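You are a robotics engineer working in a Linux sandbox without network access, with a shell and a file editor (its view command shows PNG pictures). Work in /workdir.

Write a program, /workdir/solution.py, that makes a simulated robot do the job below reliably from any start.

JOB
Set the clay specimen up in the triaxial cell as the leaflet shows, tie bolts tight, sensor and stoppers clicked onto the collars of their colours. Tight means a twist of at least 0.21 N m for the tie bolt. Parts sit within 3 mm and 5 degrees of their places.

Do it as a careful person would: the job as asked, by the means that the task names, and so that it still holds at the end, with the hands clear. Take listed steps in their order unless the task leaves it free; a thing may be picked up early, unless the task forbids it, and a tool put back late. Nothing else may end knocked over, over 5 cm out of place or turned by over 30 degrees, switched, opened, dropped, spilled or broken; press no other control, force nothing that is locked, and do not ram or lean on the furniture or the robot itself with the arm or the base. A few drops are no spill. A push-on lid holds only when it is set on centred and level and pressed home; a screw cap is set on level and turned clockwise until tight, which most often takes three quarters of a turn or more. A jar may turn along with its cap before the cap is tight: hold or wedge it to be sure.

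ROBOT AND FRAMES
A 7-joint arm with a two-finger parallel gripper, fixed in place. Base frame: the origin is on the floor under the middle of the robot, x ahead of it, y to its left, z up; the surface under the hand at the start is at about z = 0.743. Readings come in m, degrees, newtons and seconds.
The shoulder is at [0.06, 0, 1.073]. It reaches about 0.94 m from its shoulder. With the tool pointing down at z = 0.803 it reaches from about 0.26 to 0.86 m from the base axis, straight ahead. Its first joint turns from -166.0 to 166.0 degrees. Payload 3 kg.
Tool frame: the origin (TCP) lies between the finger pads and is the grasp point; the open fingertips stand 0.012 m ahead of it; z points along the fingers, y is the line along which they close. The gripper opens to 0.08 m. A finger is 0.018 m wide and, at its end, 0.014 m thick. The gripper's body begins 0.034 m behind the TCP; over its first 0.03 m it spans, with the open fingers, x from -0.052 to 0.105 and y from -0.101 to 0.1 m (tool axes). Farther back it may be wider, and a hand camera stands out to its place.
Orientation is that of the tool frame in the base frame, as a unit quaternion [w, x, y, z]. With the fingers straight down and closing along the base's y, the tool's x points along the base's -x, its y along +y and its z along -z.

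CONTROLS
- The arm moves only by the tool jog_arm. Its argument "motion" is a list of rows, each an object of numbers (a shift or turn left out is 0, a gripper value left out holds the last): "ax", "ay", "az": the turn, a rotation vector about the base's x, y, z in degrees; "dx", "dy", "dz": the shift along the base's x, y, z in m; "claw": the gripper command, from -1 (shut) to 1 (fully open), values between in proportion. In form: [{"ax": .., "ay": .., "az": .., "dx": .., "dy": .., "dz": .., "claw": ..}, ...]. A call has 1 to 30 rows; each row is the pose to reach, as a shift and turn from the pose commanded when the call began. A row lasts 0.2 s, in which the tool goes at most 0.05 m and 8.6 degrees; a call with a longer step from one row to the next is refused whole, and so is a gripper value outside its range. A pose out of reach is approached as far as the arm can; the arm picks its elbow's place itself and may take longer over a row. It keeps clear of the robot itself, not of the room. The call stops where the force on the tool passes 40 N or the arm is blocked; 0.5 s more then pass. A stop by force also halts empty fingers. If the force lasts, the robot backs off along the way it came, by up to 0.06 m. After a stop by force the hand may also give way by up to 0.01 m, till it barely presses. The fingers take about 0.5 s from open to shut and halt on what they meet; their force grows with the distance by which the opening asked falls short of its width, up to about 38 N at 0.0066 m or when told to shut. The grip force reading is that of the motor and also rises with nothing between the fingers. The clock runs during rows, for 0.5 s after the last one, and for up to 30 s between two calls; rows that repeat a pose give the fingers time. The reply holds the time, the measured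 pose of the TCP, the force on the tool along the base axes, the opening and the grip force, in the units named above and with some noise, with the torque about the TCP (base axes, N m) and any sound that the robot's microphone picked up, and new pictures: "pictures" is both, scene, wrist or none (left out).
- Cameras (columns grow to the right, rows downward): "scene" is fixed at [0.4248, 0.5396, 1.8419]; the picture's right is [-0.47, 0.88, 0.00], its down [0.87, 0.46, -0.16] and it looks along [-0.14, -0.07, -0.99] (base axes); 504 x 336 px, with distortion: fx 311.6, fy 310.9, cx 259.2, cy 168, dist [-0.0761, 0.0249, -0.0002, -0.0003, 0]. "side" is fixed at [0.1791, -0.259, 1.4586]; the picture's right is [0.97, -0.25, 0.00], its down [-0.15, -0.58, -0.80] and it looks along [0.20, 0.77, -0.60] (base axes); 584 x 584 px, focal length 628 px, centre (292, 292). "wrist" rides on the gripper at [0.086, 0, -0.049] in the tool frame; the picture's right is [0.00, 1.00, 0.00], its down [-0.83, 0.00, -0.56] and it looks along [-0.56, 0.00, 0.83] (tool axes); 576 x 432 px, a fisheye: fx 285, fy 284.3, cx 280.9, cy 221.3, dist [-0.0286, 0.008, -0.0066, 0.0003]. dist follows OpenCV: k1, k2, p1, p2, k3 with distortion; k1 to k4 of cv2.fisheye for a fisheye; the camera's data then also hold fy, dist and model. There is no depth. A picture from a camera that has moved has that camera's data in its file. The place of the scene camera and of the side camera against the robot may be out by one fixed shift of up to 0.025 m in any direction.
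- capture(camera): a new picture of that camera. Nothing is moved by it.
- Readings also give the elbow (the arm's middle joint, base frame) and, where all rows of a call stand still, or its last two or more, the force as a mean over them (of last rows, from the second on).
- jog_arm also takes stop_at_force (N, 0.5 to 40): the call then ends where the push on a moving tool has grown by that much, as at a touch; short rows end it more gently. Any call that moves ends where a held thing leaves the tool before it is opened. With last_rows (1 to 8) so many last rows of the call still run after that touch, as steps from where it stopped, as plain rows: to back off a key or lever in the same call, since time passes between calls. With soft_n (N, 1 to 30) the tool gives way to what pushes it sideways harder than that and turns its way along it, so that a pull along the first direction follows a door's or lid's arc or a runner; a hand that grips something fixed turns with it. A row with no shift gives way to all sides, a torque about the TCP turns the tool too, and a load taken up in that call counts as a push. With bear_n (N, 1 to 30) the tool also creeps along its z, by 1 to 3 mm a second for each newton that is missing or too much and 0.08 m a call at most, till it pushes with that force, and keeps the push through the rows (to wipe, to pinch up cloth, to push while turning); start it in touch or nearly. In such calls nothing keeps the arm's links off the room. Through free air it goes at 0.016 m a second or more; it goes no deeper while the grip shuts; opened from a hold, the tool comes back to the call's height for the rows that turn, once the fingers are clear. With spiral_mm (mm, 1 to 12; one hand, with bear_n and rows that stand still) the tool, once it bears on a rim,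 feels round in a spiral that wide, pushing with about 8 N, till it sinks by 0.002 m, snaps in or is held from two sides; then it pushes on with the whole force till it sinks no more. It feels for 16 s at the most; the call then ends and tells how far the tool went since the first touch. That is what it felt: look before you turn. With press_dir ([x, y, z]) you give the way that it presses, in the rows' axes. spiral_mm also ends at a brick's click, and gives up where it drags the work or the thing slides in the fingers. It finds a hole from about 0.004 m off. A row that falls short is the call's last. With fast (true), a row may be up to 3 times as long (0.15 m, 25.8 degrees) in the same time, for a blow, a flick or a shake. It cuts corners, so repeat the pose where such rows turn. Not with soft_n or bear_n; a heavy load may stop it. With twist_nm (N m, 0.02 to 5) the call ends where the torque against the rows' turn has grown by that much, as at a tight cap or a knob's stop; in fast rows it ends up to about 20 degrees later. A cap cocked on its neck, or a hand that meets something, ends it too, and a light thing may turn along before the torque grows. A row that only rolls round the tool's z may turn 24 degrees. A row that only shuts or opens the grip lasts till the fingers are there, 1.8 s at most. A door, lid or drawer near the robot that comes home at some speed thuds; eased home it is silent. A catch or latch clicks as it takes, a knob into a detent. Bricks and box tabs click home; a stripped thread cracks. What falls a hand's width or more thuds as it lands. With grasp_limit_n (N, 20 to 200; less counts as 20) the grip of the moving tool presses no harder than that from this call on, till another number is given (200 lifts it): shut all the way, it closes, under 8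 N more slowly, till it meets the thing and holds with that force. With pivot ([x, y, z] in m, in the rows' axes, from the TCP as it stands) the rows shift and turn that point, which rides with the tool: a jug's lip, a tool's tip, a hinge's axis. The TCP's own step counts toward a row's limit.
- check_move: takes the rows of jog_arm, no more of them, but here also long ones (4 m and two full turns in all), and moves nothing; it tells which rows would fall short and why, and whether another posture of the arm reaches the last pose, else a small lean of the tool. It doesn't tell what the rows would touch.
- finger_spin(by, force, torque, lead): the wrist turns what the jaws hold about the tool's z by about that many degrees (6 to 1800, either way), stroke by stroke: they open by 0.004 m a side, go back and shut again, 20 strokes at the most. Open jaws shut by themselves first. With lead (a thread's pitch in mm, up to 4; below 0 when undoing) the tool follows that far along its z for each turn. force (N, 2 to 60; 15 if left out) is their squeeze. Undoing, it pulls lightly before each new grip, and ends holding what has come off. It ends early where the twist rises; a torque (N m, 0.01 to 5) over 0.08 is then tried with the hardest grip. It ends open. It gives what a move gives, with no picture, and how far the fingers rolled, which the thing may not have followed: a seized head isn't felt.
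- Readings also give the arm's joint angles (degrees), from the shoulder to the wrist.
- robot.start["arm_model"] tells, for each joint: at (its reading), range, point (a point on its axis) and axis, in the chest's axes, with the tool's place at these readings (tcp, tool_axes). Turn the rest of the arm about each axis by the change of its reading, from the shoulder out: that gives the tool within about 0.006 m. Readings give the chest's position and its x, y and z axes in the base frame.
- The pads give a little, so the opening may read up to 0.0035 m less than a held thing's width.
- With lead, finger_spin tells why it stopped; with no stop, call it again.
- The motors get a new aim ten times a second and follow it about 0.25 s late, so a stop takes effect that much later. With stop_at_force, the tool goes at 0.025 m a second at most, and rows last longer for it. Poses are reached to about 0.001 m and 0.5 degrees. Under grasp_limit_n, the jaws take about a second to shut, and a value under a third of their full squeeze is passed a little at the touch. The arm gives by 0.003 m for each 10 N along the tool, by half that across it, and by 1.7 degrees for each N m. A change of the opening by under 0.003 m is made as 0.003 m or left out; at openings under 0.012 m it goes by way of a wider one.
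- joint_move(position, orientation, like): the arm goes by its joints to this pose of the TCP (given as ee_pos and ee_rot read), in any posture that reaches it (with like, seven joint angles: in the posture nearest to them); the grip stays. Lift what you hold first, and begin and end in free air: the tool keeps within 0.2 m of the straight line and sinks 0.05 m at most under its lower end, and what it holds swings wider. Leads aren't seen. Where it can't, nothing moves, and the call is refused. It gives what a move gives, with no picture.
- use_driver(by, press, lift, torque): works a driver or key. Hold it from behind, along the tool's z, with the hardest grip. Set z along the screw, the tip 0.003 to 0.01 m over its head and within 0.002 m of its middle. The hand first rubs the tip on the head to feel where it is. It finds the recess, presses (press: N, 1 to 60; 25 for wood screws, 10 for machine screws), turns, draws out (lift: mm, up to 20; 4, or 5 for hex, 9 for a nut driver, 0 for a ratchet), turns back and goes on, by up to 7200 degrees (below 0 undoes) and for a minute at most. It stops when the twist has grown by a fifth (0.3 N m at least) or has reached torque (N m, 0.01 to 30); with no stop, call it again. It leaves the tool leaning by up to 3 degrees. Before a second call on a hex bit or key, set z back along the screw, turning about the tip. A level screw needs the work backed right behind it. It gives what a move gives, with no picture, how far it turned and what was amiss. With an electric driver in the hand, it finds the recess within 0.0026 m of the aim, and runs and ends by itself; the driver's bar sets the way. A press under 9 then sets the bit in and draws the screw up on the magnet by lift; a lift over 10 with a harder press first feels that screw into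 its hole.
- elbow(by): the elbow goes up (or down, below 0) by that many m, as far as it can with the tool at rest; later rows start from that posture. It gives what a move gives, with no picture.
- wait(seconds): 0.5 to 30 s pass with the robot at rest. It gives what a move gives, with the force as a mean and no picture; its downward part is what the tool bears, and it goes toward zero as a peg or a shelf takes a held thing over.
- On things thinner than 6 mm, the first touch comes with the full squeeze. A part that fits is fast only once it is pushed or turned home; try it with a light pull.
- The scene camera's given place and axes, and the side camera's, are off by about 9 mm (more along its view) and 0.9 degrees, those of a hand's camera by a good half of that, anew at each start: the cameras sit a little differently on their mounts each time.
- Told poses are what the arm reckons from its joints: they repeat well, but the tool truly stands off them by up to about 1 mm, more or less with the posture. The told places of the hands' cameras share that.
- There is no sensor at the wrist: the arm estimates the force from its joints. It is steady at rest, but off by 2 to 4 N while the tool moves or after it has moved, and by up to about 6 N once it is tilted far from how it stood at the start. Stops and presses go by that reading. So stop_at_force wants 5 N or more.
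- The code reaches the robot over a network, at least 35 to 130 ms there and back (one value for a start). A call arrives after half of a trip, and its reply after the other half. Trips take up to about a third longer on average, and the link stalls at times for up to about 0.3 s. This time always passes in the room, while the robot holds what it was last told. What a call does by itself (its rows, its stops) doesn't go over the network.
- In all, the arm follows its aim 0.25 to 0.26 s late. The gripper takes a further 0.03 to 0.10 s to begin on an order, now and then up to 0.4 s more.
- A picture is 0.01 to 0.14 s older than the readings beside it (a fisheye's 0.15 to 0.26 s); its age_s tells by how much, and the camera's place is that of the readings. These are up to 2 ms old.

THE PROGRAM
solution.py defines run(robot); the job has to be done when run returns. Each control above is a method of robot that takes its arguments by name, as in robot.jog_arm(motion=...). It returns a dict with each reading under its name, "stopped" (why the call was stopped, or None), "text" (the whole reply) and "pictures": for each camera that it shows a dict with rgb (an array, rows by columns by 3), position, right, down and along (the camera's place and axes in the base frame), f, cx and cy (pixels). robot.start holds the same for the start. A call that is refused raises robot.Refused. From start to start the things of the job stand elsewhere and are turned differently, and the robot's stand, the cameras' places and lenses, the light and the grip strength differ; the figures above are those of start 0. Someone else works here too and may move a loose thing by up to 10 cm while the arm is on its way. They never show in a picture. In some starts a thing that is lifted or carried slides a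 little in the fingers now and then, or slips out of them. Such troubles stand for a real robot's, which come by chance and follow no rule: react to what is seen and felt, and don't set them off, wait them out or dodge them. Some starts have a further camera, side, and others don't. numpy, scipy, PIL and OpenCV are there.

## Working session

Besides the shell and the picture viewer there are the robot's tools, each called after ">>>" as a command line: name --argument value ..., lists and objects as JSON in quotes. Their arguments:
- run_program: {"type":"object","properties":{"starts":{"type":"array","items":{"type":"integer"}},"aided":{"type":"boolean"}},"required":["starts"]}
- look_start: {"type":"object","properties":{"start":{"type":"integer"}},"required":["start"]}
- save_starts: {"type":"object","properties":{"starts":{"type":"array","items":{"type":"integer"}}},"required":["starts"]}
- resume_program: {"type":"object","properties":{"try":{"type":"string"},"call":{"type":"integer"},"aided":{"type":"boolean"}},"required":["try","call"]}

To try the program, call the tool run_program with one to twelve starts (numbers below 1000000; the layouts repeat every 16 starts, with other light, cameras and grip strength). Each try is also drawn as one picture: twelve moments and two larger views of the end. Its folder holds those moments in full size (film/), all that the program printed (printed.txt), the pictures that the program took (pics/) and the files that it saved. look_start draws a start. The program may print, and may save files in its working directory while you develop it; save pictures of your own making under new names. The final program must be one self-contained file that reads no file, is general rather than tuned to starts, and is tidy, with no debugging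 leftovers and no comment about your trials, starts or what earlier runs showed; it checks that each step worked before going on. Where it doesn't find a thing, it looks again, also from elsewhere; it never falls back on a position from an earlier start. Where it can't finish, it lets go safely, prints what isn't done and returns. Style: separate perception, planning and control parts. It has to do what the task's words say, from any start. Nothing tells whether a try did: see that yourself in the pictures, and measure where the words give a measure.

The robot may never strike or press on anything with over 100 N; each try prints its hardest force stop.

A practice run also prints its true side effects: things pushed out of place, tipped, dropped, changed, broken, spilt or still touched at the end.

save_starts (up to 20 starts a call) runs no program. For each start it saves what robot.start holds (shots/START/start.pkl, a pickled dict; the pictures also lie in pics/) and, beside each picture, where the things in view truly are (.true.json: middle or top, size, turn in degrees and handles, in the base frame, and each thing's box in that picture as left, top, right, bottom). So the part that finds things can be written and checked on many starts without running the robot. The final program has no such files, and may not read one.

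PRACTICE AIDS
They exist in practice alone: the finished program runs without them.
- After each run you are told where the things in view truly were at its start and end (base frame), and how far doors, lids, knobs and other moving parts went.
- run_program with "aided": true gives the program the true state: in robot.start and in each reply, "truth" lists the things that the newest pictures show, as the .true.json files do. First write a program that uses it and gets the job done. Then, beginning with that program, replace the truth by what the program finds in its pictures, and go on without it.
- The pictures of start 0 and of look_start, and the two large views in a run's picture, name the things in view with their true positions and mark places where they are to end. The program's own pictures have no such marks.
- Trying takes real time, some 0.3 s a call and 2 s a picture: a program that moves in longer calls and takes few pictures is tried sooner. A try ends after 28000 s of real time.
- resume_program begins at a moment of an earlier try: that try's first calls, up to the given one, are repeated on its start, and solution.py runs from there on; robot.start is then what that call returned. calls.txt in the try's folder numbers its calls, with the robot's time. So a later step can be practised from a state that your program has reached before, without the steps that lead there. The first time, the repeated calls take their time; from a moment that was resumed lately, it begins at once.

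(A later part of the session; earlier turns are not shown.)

```bash
cd /workdir && cat src/i_job.py
```

```text
# ======================================================================================
# The job
# ======================================================================================

# Where the survey looks, in the cell base's frame: x, y, and the hand's yaw and pitch.
SURVEY = [(0, -0.03, 90, -15), (0, -0.05, 190, -10), (-0.2, -0.05, 160, -5), (-0.4, -0.03, 90, -15),
          (-0.2, -0.03, 90, -15), (0.2, -0.03, 90, -15), (0.4, -0.03, 90, -15), (0.15, -0.05, 20, -5)]
# Where a part is tried next after it has landed on the edge of its seat.
SIDESTEPS = [radius * MM * direction(angle) for radius, angles in (
    (0, (0, 0)), (1.6, (0, 180, 60, 240, 120, 300)), (3.2, range(30, 360, 60))) for angle in angles]
TORQUES = (0.25, 0.38)  # N m: the tie bolts are drawn up in two rounds
TOUCH = 7  # N
FIRM_PUSH = 32  # N
MOST_TRIES = 8


class Job:
    """The leaflet's steps, each checked before the next."""

    def __init__(self, robot):
        self.arm = Arm(robot)
        self.scene = Scene(self.arm.tool, robot.start["pictures"]["wrist"])
        self.planner = Planner(robot.start, self.scene)
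        self.torques = dict.fromkeys(self.scene.kinds["bolts"], 0.0)

    # ---- moving

    def room(self, gap=None):
        return self.planner.room(gap or self.arm.gap, self.scene.held, self.scene.grip)

    def check(self, arrived=True):
        """Makes sure that the last move ran through, and that the load is still there."""
        scene, part = self.scene, self.scene.held
        if part and not self.arm.holds(span(part, scene.grip)):
            scene.release(self.arm.tool @ scene.grip)
            scene.lose(part)
            raise Failure(f"the {part.name} slipped out of the fingers")
        if not arrived:
            raise Failure(f"the arm was stopped: {self.arm.stopped}")

    def back_off(self):
        """Takes the hand into free air."""
        start = self.arm.stance
        end = self.planner.way_out(start, self.room())
        if end is not start:
            self.check(self.arm.line(end.tool if end else raised(start.tool, 0.06), 0.06))

    def travel(self, stance, gap=None):
        """Goes to the stance, or to where the straight way to it begins."""
        self.back_off()
        if gap is not None and abs(gap - self.arm.gap) > 2 * MM:
            self.arm.set_gap(gap)
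            self.back_off()
        room = self.room()
        end = self.planner.way_out(stance, room)
        if end is None:
            raise Failure("the hand has no way in")
        for joints in self.planner.route(self.arm.stance, end, room):
            self.check(self.arm.swing(self.planner.arm.tool_pose(joints), joints))

    # ---- looking

    def look(self):
        view = self.scene.view(self.arm.picture(), self.arm.tool, self.arm.gap)
        self.check()
        if self.scene.held:
            self.scene.measure_grip(view)
        return view

    def look_at(self, point, yaws, pitch, away, hidden_by=()):
        """Views of the point with the hand turned to each of the yaws, as far as the arm can."""
        gap, views = None if self.scene.held else WIDE_OPEN, []
        for yaw in yaws:
            stance = self.planner.viewpoint(point, yaw, pitch, away, self.room(gap), hidden_by)
            if stance:
                self.travel(stance, gap)
                views.append(self.look())
        return views

    def give_up_on(self, things):
        """Backs off from things that are not where they were taken to be."""
        self.back_off()
        for thing in things:
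            self.scene.lose(thing)
        raise Failure(f"the {things[0].name} had left its place")

    def watch(self, views):
        """Makes sure that nothing in view has been moved."""
        for view in views:
            gone = self.scene.missing(view)
            if gone:
                self.give_up_on(gone)

    def sight_base(self):
        """The base's rough pose from the fixed camera, with the arm turned aside if it is in the way."""
        found, joints = [], self.arm.stance.joints
        for swing in (0, -35, 35):
            if swing:
                aside = joints + swing * np.eye(7)[0]
                self.travel(Stance(self.planner.arm.tool_pose(aside), aside))
            found.append(find_base(View(self.arm.picture("scene")), self.scene.bench))
            if found[-1][0] > self.scene.base.sure:
                break
        return at_height(max(found, key=lambda result: result[0])[1], self.scene.bench)

    def survey(self):
        """Views of the whole bench, from which the large things on it are found."""
        scene, views = self.scene, []
        base = scene.base.last_seen if scene.base.pose is None else scene.base.pose
        rough = self.sight_base() if base is None else base
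        for x, y, yaw, pitch in SURVEY:
            views += self.look_at(apply(rough, (x, y, 0)), [heading(rough[:3, 0]) + yaw], pitch, 0.42)
        if views and base is None:
            scene.calibrate(views)
        if views and scene.base.pose is not None:
            scene.find_furnishings(views)
        if scene.lost and not (views and scene.lost[0] in scene.parts):
            raise Failure(f"the {scene.lost[0].name} was not found")
        return views

    def look_closer(self, radius):
        """Looks for each lost thing round its last place; gives the views."""
        scene, views = self.scene, []
        for thing in scene.lost:
            if thing.last_seen is not None:
                point = at_height(thing.last_seen, scene.bench + 0.02)[:3, 3]
                near = [view for view in best_views(views, point, 4) if view.pixel_size(point) < 1.2 * MM]
                if len(near) < 3:
                    near = self.look_at(point, self.planner.arm.bearing(point) + np.array([70, 0, -70]), -5, 0.25)
                    views += near
                if near and (thing not in scene.parts or scene.lost[0] in scene.parts):
                    scene.search(thing, near, radius)
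        return views

    def find_lost(self):
        """Looks for what is lost, near by at first and then everywhere."""
        scene, views = self.scene, self.look_closer(0.2)
        if scene.lost:
            views += self.survey()
        for _ in range(2):
            scene.guess(views)
            views += self.look_closer(0.04)
        if scene.lost:
            raise Failure(f"the {scene.lost[0].name} was not found")

    def look_at_base(self, point, turns, away, hidden_by=()):
        return self.look_at(point, heading(self.scene.base.pose[:3, 1]) + np.array(turns), 0, away, hidden_by)

    def study_base(self):
        """Measures the base from near by, and reads its collars."""
        point = apply(self.scene.base.pose, (0, -0.01, 0.03))
        views = self.look_at_base(point, (0, 100), 0.38) + self.look_at_base(point, (60, 0, -60), 0.2)
        self.watch(views)
        if not self.scene.calibrate(views):
            raise Failure("the cell base could not be measured")
        self.scene.read_collars(views)

    def inspect(self, part):
        """Looks from two sides whether a part sits on its seat."""
        views = self.look_at_base(held_point(part, part.pose), (-45, 45), 0.18)
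        self.scene.follow_base(views, 0.5 * MM)
        self.scene.check_seat(part, views)
        return part.seated

    # ---- handling

    def reach_for(self, part, grasp):
        """Brings the open fingers round a part, measuring it on the way."""
        views = []
        for reach in (6 * MM, 2 * MM):
            views.append(self.look())
            if not self.scene.confirm(part, views, reach):
                self.give_up_on([part])
            self.watch(views[-1:])
            self.check(self.arm.line(self.planner.grasp_pose(part, grasp), stop_at_force=10))

    def pick(self, part, stance, grasp):
        note("pick", part.name, None, grasp, stance.joints.round())
        width, lift = span(part, inverse(stance.tool) @ part.pose), self.scene.lift(part)
        self.travel(stance, width + PLAY)
        self.reach_for(part, grasp)
        self.arm.shut(part.squeeze)
        note("gap", part.name, None, self.arm.gap, self.arm.reply["gripper_force"])
        if not self.arm.holds(width):
            self.arm.set_gap(width + PLAY)
            self.give_up_on([part])
        self.scene.take(part, self.arm.tool)
        self.check(self.arm.line(raised(self.arm.tool, lift), 0.04))

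    def fetch(self, due):
        """Takes the part that is due, or one that has to make room, after a look at all round it."""
        part, stance, grasp = self.planner.next_pick(due)
        self.watch(self.look_at(held_point(part, part.pose), [grasp.yaw], 0, 0.26, self.scene.known(part)))
        self.pick(part, stance, grasp)

    def let_go(self, place, carrier=None):
        self.arm.set_gap(span(self.scene.held, self.scene.grip) + PLAY)
        self.scene.release(place, carrier)

    def aim(self, place):
        """The tool's pose that brings the held part to a place, by a new look at it."""
        view = self.look()
        return place @ inverse(view.tool @ self.scene.grip) @ self.arm.tool

    def hover(self, stance, place, rise):
        """Brings the held part over its place."""
        planned = raised(stance.tool, rise)
        self.travel(Stance(planned, self.planner.arm.follow(planned, stance.joints)))
        self.watch([self.look()])
        for height in (rise, rise - 3 * MM):
            goal = self.aim(raised(place, height))
            if distance(goal, planned) > 9 * MM or angle_between(goal[:3, 2], planned[:3, 2]) > 5:
                raise Failure(f"the {self.scene.held.name} slid in the fingers")
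            self.check(self.arm.line(goal, 0.05))

    def lower(self, place, stiff=0.0):
        """Lowers the held part till it touches down; gives the tool's pose for its place."""
        part, arm = self.scene.held, self.arm
        goal = self.aim(place)
        for sidestep in SIDESTEPS:
            if part.shape is BOLT:  # its head is where it should be, so its tip is what has to move
                trial = turned_about(goal, held_point(part, place), aligning(UP, part.hold * MM * UP - sidestep))
            else:
                trial = shifted(goal, sidestep)
            arm.line(at_height(trial, arm.tool[2, 3]))
            arm.line(raised(trial, -MM), 0.02 if part.rise > 60 else 0.008, stop_at_force=TOUCH)
            self.check()
            note("down", part.name, None, ((arm.tool[:3, 3] - trial[:3, 3]) / MM).round(1), (sidestep / MM).round(1), arm.reply["ft_force"])
            if arm.tool[2, 3] - trial[2, 3] < stiff + 2 * MM:
                return trial
            self.check(arm.line(raised(arm.tool, 5 * MM), 0.02))
            if not sidestep.any() and part.shape is not BOLT:
                goal = self.aim(place)
        self.check(arm.line(at_height(arm.tool, goal[2, 3] + part.rise * MM), 0.04))
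        raise Failure(f"the {part.name} did not go down")

    def press(self, goal):
        """Pushes the held part on through a tight fit; each push makes up for the arm's give."""
        for _ in range(6):
            if self.arm.tool[2, 3] - goal[2, 3] > 0.4 * MM:
                self.arm.line(at_height(self.arm.tool, goal[2, 3] - 0.5 * MM), 0.012, stop_at_force=FIRM_PUSH)
                note("press", self.scene.held.name, None, ((self.arm.tool[:3, 3] - goal[:3, 3]) / MM).round(1), self.arm.reply["ft_force"])

    def click(self, goal):
        """Pushes the held plug onto its nipple till it is heard to snap on."""
        for _ in range(8):
            self.arm.line(raised(self.arm.tool, -3 * MM), 0.008, stop_at_force=FIRM_PUSH)
            note("click", self.scene.held.name, None, ((self.arm.tool[:3, 3] - goal[:3, 3]) / MM).round(1), self.arm.reply["ft_force"], self.arm.reply.get("heard"))
            if self.arm.heard_click:
                self.arm.line(raised(self.arm.tool, self.arm.give))
                return
            if self.arm.push > FIRM_PUSH:
                break
        self.check(self.arm.line(at_height(self.arm.tool, goal[2, 3] + self.arm.give + self.scene.held.rise * MM)))
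        raise Failure(f"the {self.scene.held.name} did not click on")

    def put_down(self):
        """Lays the held part on a free spot of the bench."""
        part = self.scene.held
        plan = self.planner.parking(part, self.scene.grip)
        if plan is None:
            raise Failure(f"there is no place to put the {part.name} down")
        stance, place = plan
        note("park", part.name, None, place[:3, 3].round(3), stance.joints.round())
        self.hover(stance, place, LOW_LIFT)
        self.lower(place, 3 * MM)
        self.let_go(place)

    # ---- the steps

    def set_in(self, part):
        """Brings a part to its seat, or first to a place where it is better to take."""
        scene = self.scene
        if scene.held is None:
            self.fetch(part)
        self.look()
        plan = scene.held is part and self.planner.seating(part, scene.grip)
        if not plan:
            return self.put_down()
        stance, seat = plan
        note("set", part.name, None, stance.joints.round())
        self.hover(stance, seat, part.rise * MM)
        goal = self.lower(seat, part.stiff * MM)
        if part.stiff:
            (self.click if part in scene.kinds["plugs"] else self.press)(goal)
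        self.let_go(seat, scene.base)
        if not self.inspect(part):
            raise Failure(f"the {part.name} does not sit right")

    def tighten(self, bolt, torque):
        """Screws a tie bolt down till it takes the torque."""
        plan = next(self.planner.takings(bolt, [Grasp(yaw) for yaw in range(0, 360, 15)], LOW_LIFT), None)
        if plan is None:
            raise Failure(f"the hand has no room at the {bolt.name}")
        self.travel(plan[0], bolt.width * MM + PLAY)
        self.scene.gauge_bolt(bolt, self.look())
        for _ in range(5):
            grasp = Grasp(heading(-self.arm.tool[:3, 0]))
            self.check(self.arm.line(self.planner.grasp_pose(bolt, grasp), stop_at_force=10))
            tight = self.arm.screw(1800, torque)
            self.arm.set_gap(bolt.width * MM + PLAY)
            note("spin", bolt.name, None, tight, torque)
            if self.scene.gauge_bolt(bolt, self.look()) > THREAD - 1.5 * MM and tight:
                self.torques[bolt] = torque
                return
        raise Failure(f"the {bolt.name} did not come tight")

    def steps_left(self):
        """What remains to be done, in order, as (words, action)."""
        steps = []
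        if any(part.seat is None for part in self.scene.parts):
            steps.append(("find the parts", self.study_base))
        for kind, parts in self.scene.kinds.items():
            steps += [(f"set the {part.name} in", functools.partial(self.set_in, part))
                      for part in parts if not part.seated]
            if kind == "bolts":
                steps += [(f"tighten {bolt.name} to {torque} N m", functools.partial(self.tighten, bolt, torque))
                          for torque in TORQUES for bolt in parts if self.torques[bolt] < torque]
        return steps

    def do(self):
        tries, setbacks = collections.Counter(), collections.Counter()
        while self.steps_left():
            words, action = self.steps_left()[0]
            if tries[words] == MOST_TRIES:
                raise Failure(f"{MOST_TRIES} tries to {words} failed")
            self.planner.variety = setbacks[words]
            tries[words] += 1
            note("step", words, None, _dump(self))
            try:
                self.find_lost()
                action()
            except Failure as failure:
                setbacks[words] += 1
                print(f"Setback while trying to {words}: {failure}.")
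                note("setback", words, None, str(failure))

    def clear_away(self):
        """Leaves the hand empty and well clear of the work."""
        if self.scene.held:
            self.put_down()
        self.back_off()
        if self.scene.base.pose is not None:
            self.look_at_base(self.scene.base.pose[:3, 3], [0], 0.5)


def run(robot):
    job = Job(robot)
    for stage in (job.do, job.clear_away):
        try:
            stage()
        except Failure as failure:
            print(f"Gave up: {failure}.")
    left = [words for words, _ in job.steps_left()]
    print(f"Not done: {'; '.join(left)}." if left else "The cell is set up.")
```

```bash
cd /workdir && cat src/f_scene.py src/c_things.py
```

```text
ROUGH_BENCH = 0.743  # as the task gives it
REACH = 0.98
SPREAD = 0.7  # how far from the base the parts are looked for
LIKELY = 0.65  # the share of a sure match score that will do where a thing is expected
SEAT_SLACK = 2.3 * MM, 3.5
LOW_LIFT = 15 * MM


def rests(part, lying):
    """The poses in which a part can rest over a place."""
    if lying:
        body = next((solid for solid in part.shape.solids if solid.colour), part.shape.solids[-1])
        foot = part.shape.solids[0]
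        lean = np.degrees(np.arctan2(body.radius - foot.radius, body.bottom)) if body.bottom > 0.05 else 0.0
        return [pose(body.radius * UP, turn(z=yaw) @ turn(y=90 - lean)) @ pose(-(body.bottom + body.top) / 2 * UP)
                for yaw in range(0, 180 if part.reversible else 360, 20 if part.length < 60 else 5)]
    return [pose(rotation=turn(z=yaw)) for yaw in (range(0, 120, 8) if part.shape is HEAD else [0])]


def held_point(part, T, by_ends=False):
    return apply(T, (part.length / 2 if by_ends else part.hold) * MM * UP)


def is_by_ends(grip):
    """Whether the fingers close along the part's axis. A grip is its pose in the tool's frame."""
    return abs(grip[1, 2]) > 0.7


def span(part, grip):
    """The gap of the fingers when they hold the part."""
    return (part.length if is_by_ends(grip) else part.width) * MM


def squared_up(part, grip):
    """The grip after the flat pads have centred the part between them."""
    axis, point = grip[:3, 2], held_point(part, grip, is_by_ends(grip))
    grip = turned_about(grip, point, aligning(axis, axis * ((0, 1, 0) if is_by_ends(grip) else (1, 0, 1))))
    return shifted(grip, (0, np.sign(point[1]) * part.rim * MM - point[1], 0))


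class Scene:
    """What the pictures tell about the things on the bench."""

    def __init__(self, tool, wrist_picture):
        self.kinds = cell_parts()
        self.parts = [part for kind in self.kinds.values() for part in kind]
        self.base, self.holder = Thing("cell base", BASE), Thing("parts holder", HOLDER)
        self.leaflet = Thing("leaflet", LEAFLET)
        self.things = [self.base, self.leaflet, self.holder] + self.parts
        self.held = self.grip = None  # the part in the fingers, and its pose in the tool's frame
        self.bench = ROUGH_BENCH
        self.spots = []  # where parts have stood, so that the bench surely goes on there
        self.told_mounts = [inverse(tool) @ View(wrist_picture).told]
        self.correction = np.eye(4)

    # ---- what is known

    @property
    def lost(self):
        """The things whose place is not known, the plainest first."""
        lost = [thing for thing in self.things if thing.pose is None and thing is not self.held]
        return sorted(lost, key=lambda thing: (thing in self.parts, thing.shape is not HEAD, -thing.sure))

    @property
    def floor(self):
        """The height under which the hand must not go: it stays over whatever is lost."""
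        return self.bench + max([thing.shape.points[:, 2].max() for thing in self.lost], default=0.0)

    @property
    def told_mount(self):
        mounts = np.array(self.told_mounts)
        return pose(mounts[:, :3, 3].mean(0), Rotation.from_matrix(mounts[:, :3, :3]).mean().as_matrix())

    @property
    def mount(self):
        return self.told_mount @ self.correction

    def known(self, without=None):
        return [(thing.shape, thing.pose) for thing in self.things if thing.pose is not None and thing is not without]

    def seats(self, part):
        return [self.base.pose @ pose(MM * np.array(part.seat), turn(z=angle)) for angle in part.turns]

    @contextlib.contextmanager
    def supposing(self, poses):
        """Lets things stand elsewhere while a plan is weighed."""
        real = {thing: thing.pose for thing in poses}
        try:
            for thing in poses:
                thing.pose = poses[thing]
            yield
        finally:
            for thing in poses:
                thing.pose = real[thing]

    def at_turn_of(self, part):
        """Supposes that all the parts before this one sit on their seats."""
        return self.supposing({other: self.seats(other)[0] for other in self.parts[:self.parts.index(part)]})

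    def lift(self, part):
        """How far a part has to go straight up to come free."""
        if part.carrier is self.base:
            return part.rise * MM
        return 0.048 if part.carrier is self.holder and part.shape is BOLT else LOW_LIFT

    def gaps(self, points):
        return np.min([shape.gap_to(apply(inverse(T), points)) for shape, T in self.known()], axis=0)

    def move(self, thing, T):
        """Gives a thing a new pose, and takes along what it carries."""
        old = thing.last_seen if thing.pose is None else thing.pose
        for part in self.parts:
            if part.carrier is thing:
                part.pose = T @ inverse(old) @ part.pose
        thing.pose = T

    def lose(self, thing):
        thing.last_seen, thing.pose, thing.carrier = thing.pose, None, None
        if thing in self.parts:
            thing.seated = False

    def take(self, part, tool):
        self.held, self.grip = part, squared_up(part, inverse(tool) @ part.pose)
        self.lose(part)

    def release(self, T, carrier=None):
        self.held.pose, self.held.carrier = T, carrier
        self.held = self.grip = None

    def view(self, picture, tool, gap):
        view = View(picture)
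        self.told_mounts.append(inverse(tool) @ view.told)
        view.pose = view.told @ self.correction
        view.tool = view.told @ inverse(self.told_mount)
        view.cover = [(Shape(*fingers(gap), *PALM), view.tool)]
        return view

    # ---- searching

    def calibrate(self, views):
        """Finds the base, the bench's height and how the camera sits; tells whether they fit."""
        base, correction = self.base.pose, self.correction
        if base is None:
            _, base = max((find_base(view, self.bench) for view in views[:2]), key=lambda result: result[0])
            correction, base = calibrate(views, base, correction, (10, 8, 6, 5, 4, 3, 2, 2, 1.5, 1))
            correction, base = calibrate(views, base, correction, (10, 8, 6), self.told_mount)
        correction, base = calibrate(views, base, correction, (4, 3, 2, 1.5, 1, 1), self.told_mount)
        note("cal", "cell base", base, match_score(BASE, base, views))
        if match_score(BASE, base, views) < self.base.sure:
            return False
        for thing in self.things:
            if thing.pose is not None:
                thing.pose = raised(thing.pose, base[2, 3] - self.bench)
        self.correction, self.base.pose, self.bench = correction, base, base[2, 3]
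        return True

    def places(self, centre, radius):
        """Free places round a centre, on the bench or on the boards that lie on it."""
        places = np.r_[centre[:2], self.bench] + square_of_shifts(radius, 4 * MM)
        local = apply(inverse(self.base.pose), places)
        places = places[(np.linalg.norm(places[:, :2] - centre[:2], axis=1) < radius)
                        & (np.linalg.norm(places[:, :2], axis=1) < REACH) & (np.abs(local[:, 1]) < 0.36)]
        places[self.gaps(places + 6 * MM * UP) < 0, 2] += 10.5 * MM
        return places[self.gaps(places + 6 * MM * UP) > 3 * MM]

    def search(self, thing, views, radius):
        """Looks for a lost thing within the radius of where it was last seen."""
        if thing in self.parts:
            score, T = self.likeliest(thing, views, self.places(thing.last_seen[:3, 3], radius))
        else:
            score, T = find_moved(thing.shape, thing.last_seen, views)
        note("search", thing.name, T, score)
        if score > thing.sure:
            self.move(thing, T)
            self.spots.append(T[:2, 3])

    def likeliest(self, part, views, places):
        """The best match for a part that stands or lies at one of the places, as (score, pose)."""
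        found = [(0.0, None)]
        mostly_lies = part in self.kinds["plugs"]
        for lying in (mostly_lies, not mostly_lies)[:1 + part.rolls]:
            if found[0][0] < 1.25 * part.sure:
                found += candidates(part.shape, rests(part, lying), places, views, self.known())
                found.sort(key=lambda result: -result[0])
        note("likeliest", part.name, found[0][1], found[0][0], *found[1:2][0] if found[1:] else ())
        return found[0]

    def find_furnishings(self, views):
        """Finds the leaflet, and the holder with the parts in it."""
        if self.leaflet.pose is None:
            score, T = find_leaflet(views, self.base.pose)
            self.leaflet.pose = T if score > self.leaflet.sure else None
        if self.holder.pose is None and self.holder.last_seen is None:
            places = self.places(self.base.pose[:3, 3], SPREAD)
            score, T = find_holder(places[places[:, 2] < self.bench + MM], views, self.known())
            if score > self.holder.sure:
                self.holder.pose = T
                self.read_holder(views)

    def read_holder(self, views):
        parts = [part for part in self.parts if part.shape in (DISC, BOLT, BALL)]
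        for part, place in zip(parts, HOLDER_DISCS + HOLDER_BOLTS + [HOLDER_BALL]):
            part.pose, part.carrier = self.holder.pose @ pose(MM * np.array(place)), self.holder
        for part in parts:
            if part.shape is not BALL and not self.confirm(part, best_views(views, part.pose[:3, 3], 4) or views):
                self.lose(part)

    def guess(self, views):
        """Notes for each lost part where on the whole bench a closer look is most worth while."""
        parts = self.lost
        for part in parts:
            score, T = self.likeliest(part, views, self.places(self.base.pose[:3, 3], SPREAD))
            part.pose = T if score > LIKELY * part.sure else None
        for part in parts:
            self.lose(part)

    def read_collars(self, views):
        """Gives each stopper and the sensor the collar of its colour as its seat."""
        ring = np.array([9.5 * direction(angle) for angle in range(0, 360, 30)])

        def likeness(part, collar):
            points = apply(self.base.pose, MM * (ring + (*collar, 30.3)))
            return sum(sample(view.colours[part.shape.solids[1].colour], view.project(points)).mean()
                       for view in best_views(views, points[0], 4))

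        plugs = self.kinds["plugs"]
        for part, collar in zip(plugs, max(itertools.permutations(COLLARS),
                                           key=lambda order: sum(map(likeness, plugs, order)))):
            part.seat = (*collar, 31.5)

    # ---- close looks

    def missing(self, view):
        """The things that the view would show plainly at their places, but does not."""
        gone = []
        for thing in self.things:
            if thing.pose is None or thing.carrier is self.base or thing.shape is BALL:
                continue
            others = self.known(thing)
            near = view.pixel_size(thing.pose[:3, 3]) < 1.6 * MM
            if near and share_shown(thing.shape, thing.pose, view, others) > 0.6:
                score, _ = best_match(thing.shape, [thing.pose], square_of_shifts(3 * MM, 0.75 * MM), [view], others)
                note("watch", thing.name, None, score)
                if score < 0.4 * thing.sure:
                    gone.append(thing)
        return gone

    def confirm(self, part, views, reach=6 * MM):
        """Measures a part anew near where it is taken to be, and tells whether it is there."""
        others = self.known(part)
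        _, T = best_match(part.shape, [part.pose], square_of_shifts(reach, MM), views, others)
        slack = LEANING if part.shape is BOLT and part.carrier else (20, 20, 0.1, FIXED, FIXED, 10)
        T = fit(part.shape, T, views, slack, hidden_by=others)
        score = match_score(part.shape, T, views[-1:] if reach < 3 * MM else views, others)
        note("confirm", part.name, T, score)
        if score > LIKELY * part.sure:
            part.pose = T
        return score > LIKELY * part.sure

    def follow_base(self, views, least_shift=0.0):
        """Measures the base anew, in case it has been nudged."""
        others = self.known(self.base)
        T = fit(BASE, self.base.pose, views, reaches=(5, 3, 2, 1.5, 1, 1), hidden_by=others)
        note("base", "cell base", T, match_score(BASE, T, views, others), self.base.pose)
        if match_score(BASE, T, views, others) > self.base.sure and distance(T, self.base.pose) > least_shift:
            self.move(self.base, T)

    def check_seat(self, part, views):
        """Measures a part that was left on its seat, and notes whether it sits there."""
        others, point = self.known(part), held_point(part, part.pose)
        side = np.arange(-4, 5) * 1.5 * MM
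        _, T = best_match(part.shape, [part.pose], grid(side, side, side[3:]), views, others)
        T = fit(part.shape, T, views, ANY_WAY, hidden_by=others, axes=pose(point))
        off = np.linalg.norm(held_point(part, T) - point), np.linalg.norm(turn_vector(T[:3, :3] @ part.pose[:3, :3].T))
        note("seat", part.name, T, match_score(part.shape, T, views, others), ((held_point(part, T) - point) / MM).round(1), off[1])
        part.seated = bool(np.less(off, SEAT_SLACK).all())
        if match_score(part.shape, T, views, others) < LIKELY * part.sure:
            self.lose(part)
        elif not part.seated:
            part.pose = T

    def gauge_bolt(self, bolt, view):
        """How far a tie bolt has gone into its thread."""
        others, seat = self.known(bolt), self.seats(bolt)[0]
        _, T = best_match(BOLT, [seat], grid([0.0], [0.0], np.arange(-10, 6, 0.5) * MM), [view], others)
        T = fit(BOLT, T, [view], (0.1, 0.1, 5, FIXED, FIXED, FIXED), hidden_by=others)
        note("gauge", bolt.name, T, match_score(BOLT, T, [view], others), seat)
        bolt.pose = at_height(seat, T[2, 3])
        return seat[2, 3] - T[2, 3]

    def measure_grip(self, view):
        """Measures how the held part sits in the fingers, where it may have slid or swung."""
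        part = self.held
        pads = view.tool @ pose(part.depth * MM * UP)
        swing_shows = part.shape is not BALL and not is_by_ends(self.grip)
        step = np.degrees(0.6 * MM / part.shape.radius) if swing_shows else 360

        def attempt(angles, shifts, sinking):
            poses = [turned_about(view.tool @ self.grip, pads[:3, 3], turn(*(angle * pads[:3, 1]))) for angle in angles]
            _, T = best_match(part.shape, poses, shifts @ pads[:3, :3].T, [view], self.known())
            T = fit(part.shape, T, [view], (3, 0.3, sinking, 2 if part.rim else 0.5, 2, 2), (5, 3, 2, 1.5, 1, 1),
                    self.known(), pads)
            return match_score(part.shape, T, [view], self.known()), T

        score, T = attempt(steps_about_zero(3, step), np.zeros((1, 3)), 0.06)
        slides = MM * grid(steps_about_zero(9, 1.5), [0], 6 + steps_about_zero(9, 1.5))
        slid_score, slid = attempt(steps_about_zero(45, 2 * step), slides, 3)
        note("in hand", part.name, T, score, view.tool @ self.grip, slid_score, slid)
        self.grip = inverse(view.tool) @ (slid if slid_score > 1.2 * score + 0.03 else T)
        view.cover.append((part.shape, view.tool @ self.grip))


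@dataclass(eq=False)
class Thing:
    """Something on the bench. Its pose is None while it is not known."""

    name: str
    shape: Shape
    pose: np.ndarray = field(default=None, init=False)
    last_seen: np.ndarray = field(default=None, init=False)  # its pose before it was lost
    carrier: object = field(default=None, init=False)  # the thing that it sits in, if not the bench
    sure = 0.4  # the least match score at which it counts as seen


@dataclass(eq=False)
class Part(Thing):
    """A part of the cell, and how it is handled. Sizes in millimetres, along its own axis."""

    length: float
    width: float  # between the fingers
    hold: float  # where the fingers take it
    seat: tuple  # its place in the cell base's frame
    rise: float = 12  # how far over its seat it is free
    stiff: float = 0  # the last stretch of its way, which takes a firm push
    depth: float = 3  # how far ahead of the TCP the held point lies
    rim: float = 0  # how far from the axis it is held
    squeeze: float = 200  # N
    turns: tuple = tuple(range(0, 360, 15))  # the turns about the axis at which it fits
    reversible: bool = False
    rolls: bool = False  # it may lie on its side
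    sure: float = 0.4
    seated: bool = field(default=False, init=False)


THREAD = 7.4 * MM  # how far a tie bolt is screwed in from its seat
THREAD_PITCH = 1.25  # mm


def cell_parts():
    """The parts by their kind, in the leaflet's order."""
    def disc(name, height):
        return Part(name, DISC, 6.3, 38, 3.2, (0, 0, height), depth=9.6, reversible=True)

    def push_fit(name, length, colour, hold):
        return Part(name, plug(length, colour), length, 22, hold, None, rise=22, stiff=9, rolls=True, sure=0.35)

    return {
        "stack": [
            disc("lower porous disc", 44),
            Part("clay specimen", SPECIMEN, 76, 38, 60, (0, 0, 50.3), squeeze=20, reversible=True, rolls=True),
            disc("upper porous disc", 126.3),
            Part("top platen", PLATEN, 16, 38, 9, (0, 0, 132.6), depth=6, reversible=True)],
        "wall": [Part("cell wall", WALL, 130, 5, 118, (0, 0, 30), rise=132, rim=47.4, reversible=True, rolls=True,
                      sure=0.2)],
        "head": [Part("cell head", HEAD, 42, 34, 31, (0, 0, 156), turns=(0, 120, 240))],
        "bolts": [Part(f"tie bolt {number}", BOLT, 176, 28, 168.5, (*lug, 26), rise=154, depth=6, rolls=True, sure=0.3)
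                  for number, lug in enumerate(LUGS, 1)],
        "piston": [Part("loading piston", PISTON, 89, 24, 82, (0, 0, 148.6), rise=57, stiff=45, rolls=True, sure=0.35)],
        "ball": [Part("steel ball", BALL, 16, 16, 8, (0, 0, 236), depth=8, sure=0.25)],
        "plugs": [push_fit("blue stopper", 38, "blue", 27), push_fit("pressure sensor", 52, "black", 34),
                  push_fit("red stopper", 38, "red", 27)],
    }
```

```bash
cd /workdir && cat src/g_plan.py
```

```text
# ======================================================================================
# Planning
# ======================================================================================

FREE = 25 * MM  # the clearance at which the hand counts as in free air
TIGHT = 14 * MM
AMPLE = 40 * MM
PLAY = 12 * MM  # how much wider than a part the fingers are on their way to and from it
MOST_LEAN = 60.0  # of the hand
JOINT_MARGIN = 6.0
MAST = (-0.17, 0.18)  # the pole on the robot's own stand
LEAST_BEND = 30.0  # of the elbow: the arm is at full stretch just under this


class Kinematics:
    """The arm's joints, from the robot's own description. Postures come in rows of seven."""

    def __init__(self, start):
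        model = start["arm_model"]
        chest = pose(start["chest position"], np.array(start["chest axes"]).T)
        self.zero = np.array(model["at"], float)
        self.low, self.high = np.array(model["range"], float).T
        self.low[3] = max(self.low[3], LEAST_BEND)
        self.middle = (self.low + self.high) / 2
        self.points = apply(chest, model["point"])
        self.axes = unit(np.array(model["axis"]) @ chest[:3, :3].T)
        self.crosses = np.cross(np.eye(3), self.axes[:, None])
        tool_axes = Rotation.from_matrix(np.array(model["tool_axes"]).T).as_matrix()
        self.tool = chest @ pose(model["tcp"], tool_axes)
        self.shoulder = self.points[0]

    def forward(self, postures):
        """The tool's rotation and place, and a point on each joint's axis with that axis."""
        R, p = np.tile(np.eye(3), (len(postures), 1, 1)), 0.0
        points, axes = np.empty((2, len(postures), 7, 3))
        for i, K in enumerate(self.crosses):
            points[:, i], axes[:, i] = R @ self.points[i] + p, R @ self.axes[i]
            change = np.radians(postures[:, i] - self.zero[i])[:, None, None]
            R = R @ (np.eye(3) + np.sin(change) * K + (1 - np.cos(change)) * (K @ K))
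            p = points[:, i] - R @ self.points[i]
        return R @ self.tool[:3, :3], R @ self.tool[:3, 3] + p, points, axes

    def tool_pose(self, joints):
        R, p, _, _ = self.forward(joints[None])
        return pose(p[0], R[0])

    def links(self, joints):
        """The middles and radii of balls that cover the wrist and the forearm."""
        _, _, (points,), (axes,) = self.forward(joints[None])
        shares = grid([0, 0.15, 0.3, 0.45, 0.6, 0.8, 1], [-1, 0, 1])
        sideways = 0.072 * shares[:, 1:] * (1 - shares[:, :1]) * axes[5]
        return points[5] + shares[:, :1] * (points[3] - points[5]) + sideways, 0.062 + 0.05 * shares[:, 0]

    def bearing(self, point):
        return heading(np.asarray(point)[:2] - self.shoulder[:2])

    def margin(self, postures):
        return np.minimum(postures - self.low, self.high - postures).min(-1)

    def mast_gap(self, postures):
        points = self.forward(postures)[2]
        elbow = np.stack([points[:, 2], points[:, 3], (points[:, 3] + points[:, 4]) / 2], axis=1)
        return np.linalg.norm(elbow[..., :2] - MAST, axis=2).min(1)

    def solve(self, goal, seeds):
        """The postures near the seeds that reach the goal, clear of the joints' ends and the mast."""
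        postures = np.array(seeds, float)
        for _ in range(25):
            R, p, points, axes = self.forward(postures)
            twist = 0.5 * np.cross(R, goal[:3, :3], axis=-2).sum(-1)
            error = np.c_[goal[:3, 3] - p, 0.3 * twist]
            there = np.linalg.norm(error, axis=1) < 3e-4
            if there.all():
                break
            J = np.concatenate([np.cross(axes, p[:, None] - points), 0.3 * axes], axis=2)
            step = np.degrees(J @ np.linalg.solve(J.swapaxes(1, 2) @ J + 1e-4 * np.eye(6), error[..., None]))[..., 0]
            step *= 25.0 / np.maximum(np.abs(step).max(1, keepdims=True), 25.0)
            postures = self.middle + wrap(postures + step - self.middle)
        return postures[there & (self.mast_gap(postures) > 0.17) & (self.margin(postures) > JOINT_MARGIN)]

    def follow(self, goal, joints):
        """The posture that the arm comes to on a short way from these joints, or None."""
        return next(iter(self.solve(goal, [joints])), None)

    def strain(self, joints):
        return abs(joints[2]) / 40 + abs(joints[4]) / 120 + max(0.0, 25 - self.margin(joints)) / 10

    def postures(self, goal):
        """The postures that reach the goal, the easiest first."""
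        bearing = self.bearing(apply(goal, (0, 0, -0.2)))
        roll = bearing - heading(goal[:3, 1]) + 90
        seeds = [(bearing - 0.6 * swing, 35, swing, 100, twist, 45, roll - twist)
                 for swing in (0, 35, -35) for twist in (0, 70, -70, 135, -135)]
        return sorted((joints for joints in self.solve(goal, seeds) if abs(joints[2]) < 75), key=self.strain)


@functools.cache
def finger_skin(gap):
    return Shape(*fingers(gap)).skin(5 * MM)


class Room:
    """The things to keep clear of, for one gap of the fingers and perhaps a load in them."""

    BODY = Shape(*PALM, *WRIST).skin(12 * MM)

    def __init__(self, arm, floor, things, gap, load=None):
        self.arm, self.floor = arm, floor
        self.things = [(shape, inverse(T), apply(T, shape.middle)) for shape, T in things]
        self.tips = finger_skin(round(gap, 3))
        self.load = self.tips if load is None else load

    def gap(self, points, radii=0.0):
        radii = np.broadcast_to(radii, len(points))
        least = min(AMPLE, (points[:, 2] - radii).min() - self.floor)
        for shape, back, middle in self.things:
            near = np.linalg.norm(points - middle, axis=1) - radii < shape.radius + max(least, 0)
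            if near.any():
                least = min(least, (shape.gap_to(apply(back, points[near])) - radii[near]).min())
        return float(least)

    def finger_clearance(self, tool):
        return self.gap(apply(tool, self.tips))

    def body_clearance(self, tool, joints=None):
        body = self.gap(apply(tool, self.BODY))
        return body if joints is None else min(body, self.gap(*self.arm.links(joints)))

    def clearances(self, tool, joints):
        return np.array([self.body_clearance(tool, joints), self.finger_clearance(tool),
                         self.gap(apply(tool, self.load))])


@dataclass
class Stance:
    """A pose of the tool with the posture for it."""

    tool: np.ndarray
    joints: np.ndarray
    cost: float = 0.0  # how awkward it is


@dataclass
class Grasp:
    """How the hand is held to take a part: across it, at one side of its rim, or by its ends."""

    yaw: float
    pitch: float = 0.0
    side: int = 0
    by_ends: bool = False


class Planner:
    """Chooses grasps, viewpoints and the ways between them. It moves nothing."""

    def __init__(self, start, scene):
        self.arm, self.scene = Kinematics(start), scene
        self.variety = 0  # grows with each setback, so that a step is not tried the same way again
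        self.dice = np.random.default_rng(0)

    def whim(self):
        return self.variety * self.dice.random()

    def room(self, gap, without=None, grip=None):
        """The room round the hand; with a grip, the part left out is the load."""
        load = None if grip is None else apply(grip, without.shape.points)
        return Room(self.arm, self.scene.floor, self.scene.known(without), gap, load)

    def inward(self, tool):
        return -direction(self.arm.bearing(tool[:3, 3]))

    # ---- ways

    def way_out(self, stance, room):
        """The stance in free air at the end of a straight way from this one, or None."""
        first = room.clearances(stance.tool, stance.joints)
        if first.min() >= FREE:
            return stance
        back, inward = -stance.tool[:3, 2], self.inward(stance.tool)
        ways = [UP, back, UP + 0.5 * inward, UP + 2 * inward] + [UP + 0.6 * direction(a) for a in range(0, 360, 45)]
        for way in unit(np.array(ways)):
            joints = stance.joints
            for length in np.arange(0.01, 0.3, 0.01):
                tool = shifted(stance.tool, length * way)
                joints = self.arm.follow(tool, joints)
                if joints is None:
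                    break
                gaps = room.clearances(tool, joints)
                if (gaps < np.minimum(first, 5 * MM) - 0.7 * MM).any():
                    break
                if gaps.min() >= FREE:
                    return Stance(tool, joints)
        return None

    def stopovers(self, stance):
        """The stance's posture, and postures over it: straight up, drawn in, or raised by the shoulder."""
        stops = [stance.joints]
        for height in self.scene.bench + np.arange(0.12, 0.55, 0.08):
            if height > stance.tool[2, 3]:
                tools = [shifted(at_height(stance.tool, height), pull * self.inward(stance.tool))
                         for pull in (0.0, 0.06, 0.12, 0.2)]
                stops += [joints for tool in tools for joints in self.arm.solve(tool, [stance.joints])][:2]
        return stops + [stance.joints - by * np.array([0, 1, 0, 0.2, 0, 0, 0]) for by in (12, 24, 36)]

    def swing_clearance(self, start, end, room):
        """The least clearance on a swing; its first and last steps may be a little tighter."""
        postures = np.linspace(start, end, int(np.abs(end - start).max() / 2) + 3)
        off_mast = self.arm.mast_gap(postures)
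        if off_mast.min() < min(off_mast[0], 0.17) - 0.03 or self.arm.margin(end) < 0:
            return 0.0
        least = AMPLE
        for step in sorted(range(len(postures)), key=lambda step: step % 8):
            gap = room.clearances(self.arm.tool_pose(postures[step]), postures[step]).min()
            least = min(least, gap / (0.7 if min(step, len(postures) - 1 - step) < 4 else 1))
            if least < TIGHT:
                break
        return least

    def route(self, start, end, room):
        """The postures to swing through between two stances in free air."""
        def length(way):
            tools = [self.arm.tool_pose(joints) for joints in way]
            return sum(distance(A, B) + angle_between(A[:3, 2], B[:3, 2]) / 100 for A, B in zip(tools, tools[1:]))

        @functools.cache
        def clearance(a, b):
            return self.swing_clearance(np.array(a), np.array(b), room)

        ways = sorted(([start.joints, up, down, end.joints]
                       for up, down in itertools.product(self.stopovers(start), self.stopovers(end))), key=length)
        for wanted, way in itertools.product((FREE, TIGHT), ways):
            legs = [(a, b) for a, b in zip(way, way[1:]) if a is not b]
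            if all(clearance(tuple(a), tuple(b)) >= wanted for a, b in legs[-1:] + legs[:-1]):
                return [joints for a, b in legs for joints in self.pieces(a, b)]
        raise Failure("there is no clear way for the hand")

    @staticmethod
    def pieces(start, end):
        return np.linspace(start, end, int(np.abs(end - start)[:6].max() / 40) + 2)[1:]

    # ---- viewpoints

    def viewpoint(self, point, yaw, pitch, away, room, hidden_by=()):
        """A stance in free air from which the camera sees the point, as near the wish as can be."""
        changes = itertools.product(range(-180, 180, 15), (0, 10, 20, 30, -10), (0, 0.04, 0.08, 0.15), (0, 12, 24))
        scales = np.array([30, 10, 0.05, 12])
        changes = sorted(changes, key=lambda change: (np.abs(change) / scales).sum() + self.whim())
        for more_yaw, more_pitch, farther, aside in changes[:900]:
            R = hand_rotation(yaw + more_yaw, pitch + more_pitch)
            sight = R @ self.scene.mount[:3, :3] @ turn(x=aside)[:, 2]
            eye = point - (away + farther) * sight
            tool = pose(eye - R @ self.scene.mount[:3, 3], R)
            if room.clearances(tool, None).min() < FREE or is_hidden(point[None], eye, hidden_by)[0]:
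                continue
            for joints in self.arm.postures(tool)[:1]:
                if self.arm.strain(joints) < 2.5 and room.body_clearance(tool, joints) >= FREE:
                    return Stance(tool, joints)
        return None

    # ---- grasps

    def cramp(self, tool, room, rise):
        """A cost for how tight the hand's place is, there and on its way up; infinite if it hits."""
        tools = [raised(tool, height) for height in np.linspace(0, rise, int(rise / 0.04) + 2)]
        tips = min(room.finger_clearance(T) for T in tools)
        body = min(room.body_clearance(T) for T in tools) if tips > 0.5 * MM else 0
        return np.inf if body < 1.5 * MM else 20 * MM / body + 1.5 * MM / tips

    def stance(self, tool, empty, loaded, rise):
        """A stance at the tool pose that the hand can reach and leave both empty and loaded."""
        for joints in self.arm.postures(tool)[:4]:
            above = self.arm.follow(raised(tool, rise), joints)
            if (above is not None and empty.gap(*self.arm.links(joints)) > 8 * MM
                    and self.way_out(Stance(tool, joints), empty)
                    and self.way_out(Stance(raised(tool, rise), above), loaded)):
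                return Stance(tool, joints)
        return None

    def best_stances(self, options, part, rise):
        """Of (cost, tool, part's pose), the stances that work, cheapest first, each with its number."""
        queue = [(option[0] + self.whim(), number, 0) for number, option in enumerate(options)]
        heapq.heapify(queue)
        others = self.scene.known(part)
        room = functools.partial(Room, self.arm, self.scene.floor)
        while queue:
            cost, number, stage = heapq.heappop(queue)
            _, tool, T = options[number]
            grip = inverse(tool) @ T
            if stage == 0:
                upright = angle_between(tool[:3, 2], -UP) < MOST_LEAN
                cost += self.cramp(tool, room(others, span(part, grip) + PLAY), rise) if upright else np.inf
            elif stage == 1:
                cost += min(map(self.arm.strain, self.arm.postures(tool)), default=np.inf)
            else:
                empty = room(others + [(part.shape, T)], span(part, grip) + PLAY)
                loaded = room(others, span(part, grip), apply(grip, part.shape.points))
                stance = empty.clearances(tool, None).min() > 0.5 * MM and self.stance(tool, empty, loaded, rise)
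                if stance:
                    yield Stance(tool, stance.joints, cost), number
                continue
            if np.isfinite(cost):
                heapq.heappush(queue, (cost, number, stage + 1))

    def grasp_pose(self, part, grasp):
        """The tool's pose for a grasp; the hand is set square to the axis of a lying part."""
        T = part.pose
        R = hand_rotation(grasp.yaw + is_lying(T) * wrap(heading(T[:3, 2]) - grasp.yaw, 90), grasp.pitch)
        point = held_point(part, T, grasp.by_ends)
        tool = pose(point + MM * (grasp.side * part.rim * R[:, 1] - part.depth * R[:, 2]), R)
        lowest = apply(tool, finger_skin(0))[:, 2].min()
        return raised(tool, max(0.0, self.scene.bench + 2 * MM - lowest))

    def takings(self, part, grasps, lift):
        """Stances for taking the part, the best first, each with its grasp."""
        bearing = self.arm.bearing(part.pose[:3, 3])
        options = [(abs(grasp.pitch - grasps[0].pitch) / 10 + abs(wrap(grasp.yaw - bearing)) / 360 + grasp.by_ends,
                    self.grasp_pose(part, grasp), part.pose) for grasp in grasps]
        return ((stance, grasps[number]) for stance, number in self.best_stances(options, part, lift))

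    def settings(self, part, grip, places, rise):
        """Stances for setting the held part at the places, the best first, each with its place."""
        options = [(0.0, place @ inverse(grip), place) for place in places]
        return ((stance, places[number]) for stance, number in self.best_stances(options, part, rise))

    def seating(self, part, grip):
        return next(self.settings(part, grip, self.scene.seats(part), part.rise * MM), None)

    def taking_for_seat(self, part):
        """A stance and a grasp with which the part can also be set on its seat, or None."""
        tried = set()
        for stance, grasp in self.takings(part, raising_grasps(part), self.scene.lift(part)):
            likeness = grasp.pitch, grasp.side, grasp.yaw % (360 / len(part.turns))
            if likeness not in tried and self.seating(part, inverse(stance.tool) @ part.pose):
                return stance, grasp
            tried.add(likeness)
        return None

    def taking(self, part):
        """A stance and a grasp that suit the part's seat, or else for putting it down elsewhere; or None."""
        return self.taking_for_seat(part) or self.taking_aside(part)

    def taking_aside(self, part):
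        return next(self.takings(part, plain_grasps(part), self.scene.lift(part)), None)

    # ---- making room

    def will_be_hemmed_in(self, part):
        """Whether the growing cell will leave the hand no room at the part."""
        with self.scene.at_turn_of(part):
            return flat_distance(part.pose, self.scene.base.pose) < 0.2 and not self.taking(part)

    def hems_in(self, other, part):
        with self.scene.supposing({other: raised(other.pose, -1.0)}):
            return bool(self.taking(part))

    def next_pick(self, part):
        """What to take at a part's turn, as (part, stance, grasp): itself, or one that has to make room."""
        plan = self.taking(part)
        loose = [other for other in self.scene.parts if other.carrier is None and other is not part]
        for other in sorted(loose, key=lambda other: distance(other.pose, part.pose)):
            if self.will_be_hemmed_in(other) if plan else self.hems_in(other, part):
                aside = self.taking_aside(other)
                if aside:
                    return other, *aside
        if plan is None:
            raise Failure(f"the hand has no room at the {part.name}")
        return part, *plan

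    def free_spots(self, part):
        """Spots between those where parts have stood, the roomiest and handiest first."""
        scene = self.scene
        corners = np.array(scene.spots)
        spots = np.unique(np.round((corners[:, None] + 2 * corners).reshape(-1, 2) / 0.06), axis=0) * 0.02
        spots = np.c_[spots, np.full(len(spots), scene.bench)]
        room = np.minimum(scene.gaps(spots + 8 * MM * UP), np.linalg.norm(spots - scene.base.pose[:3, 3], axis=1) - 0.12)
        costs = (0.4 / np.maximum(room - part.shape.radius / 2, MM)
                 + np.abs(np.linalg.norm((spots - self.arm.shoulder)[:, :2], axis=1) - 0.55) / 0.1
                 + np.linalg.norm(spots - part.last_seen[:3, 3], axis=1) / 0.3)
        chosen = []
        for spot in spots[np.argsort(costs + [self.whim() for _ in costs])]:
            if all(np.linalg.norm(spot - other) > 0.05 for other in chosen):
                chosen.append(spot)
        return chosen[:8]

    def cost_of_place(self, part, place):
        """How awkward a part will be to take from there; infinite if it hems in one that comes before it."""
        scene = self.scene
        with scene.supposing({part: place}):
            with scene.at_turn_of(part):
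                plan = self.taking_for_seat(part)
            sooner = [other for other in scene.parts[:scene.parts.index(part)]
                      if not other.seated and flat_distance(other.pose, place) < 0.25]
            return plan[0].cost if plan and (part.length < 60 or all(map(self.taking, sooner))) else np.inf

    def parking(self, part, grip):
        """A stance and a free place for the held part, or None."""
        lying = is_lying(part.last_seen)
        turned = rests(part, True) if lying else [pose(rotation=turn(z=yaw)) for yaw in range(0, 360, 30)]
        plans = []
        for spot in self.free_spots(part):
            settings = self.settings(part, grip, [shifted(rest, spot) for rest in turned], LOW_LIFT)
            plans += [(stance.cost + self.cost_of_place(part, place), stance, place)
                      for stance, place in itertools.islice(settings, 12 if lying else 1)]
            if any(np.isfinite(plan[0]) for plan in plans):
                break
        return min(plans, key=lambda plan: plan[0])[1:] if plans else None


def plain_grasps(part):
    """The grasps from above, the upright ones first."""
    pitches, sides = (0, 10, -10, 20, -20, 30, -30, 40), (1, -1) if part.rim else (0,)
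    if not is_lying(part.pose):
        return [Grasp(*choice) for choice in itertools.product(range(0, 360, 15), pitches, sides)]
    return [Grasp(heading(part.pose[:3, 2]) + angle, pitch, side, angle % 180 > 0)
            for angle, pitch, side in itertools.product(range(0, 360, 90 if part.length < 60 else 180), pitches, sides)]


def raising_grasps(part):
    """The grasps for standing the part up: a lying one is taken aslant, and the hand then leans the other way."""
    if not is_lying(part.pose):
        return plain_grasps(part)
    return [Grasp(heading(part.pose[:3, 2]), pitch, side) for pitch in (-52, -48) for side in ((1, -1) if part.rim else (0,))]
```

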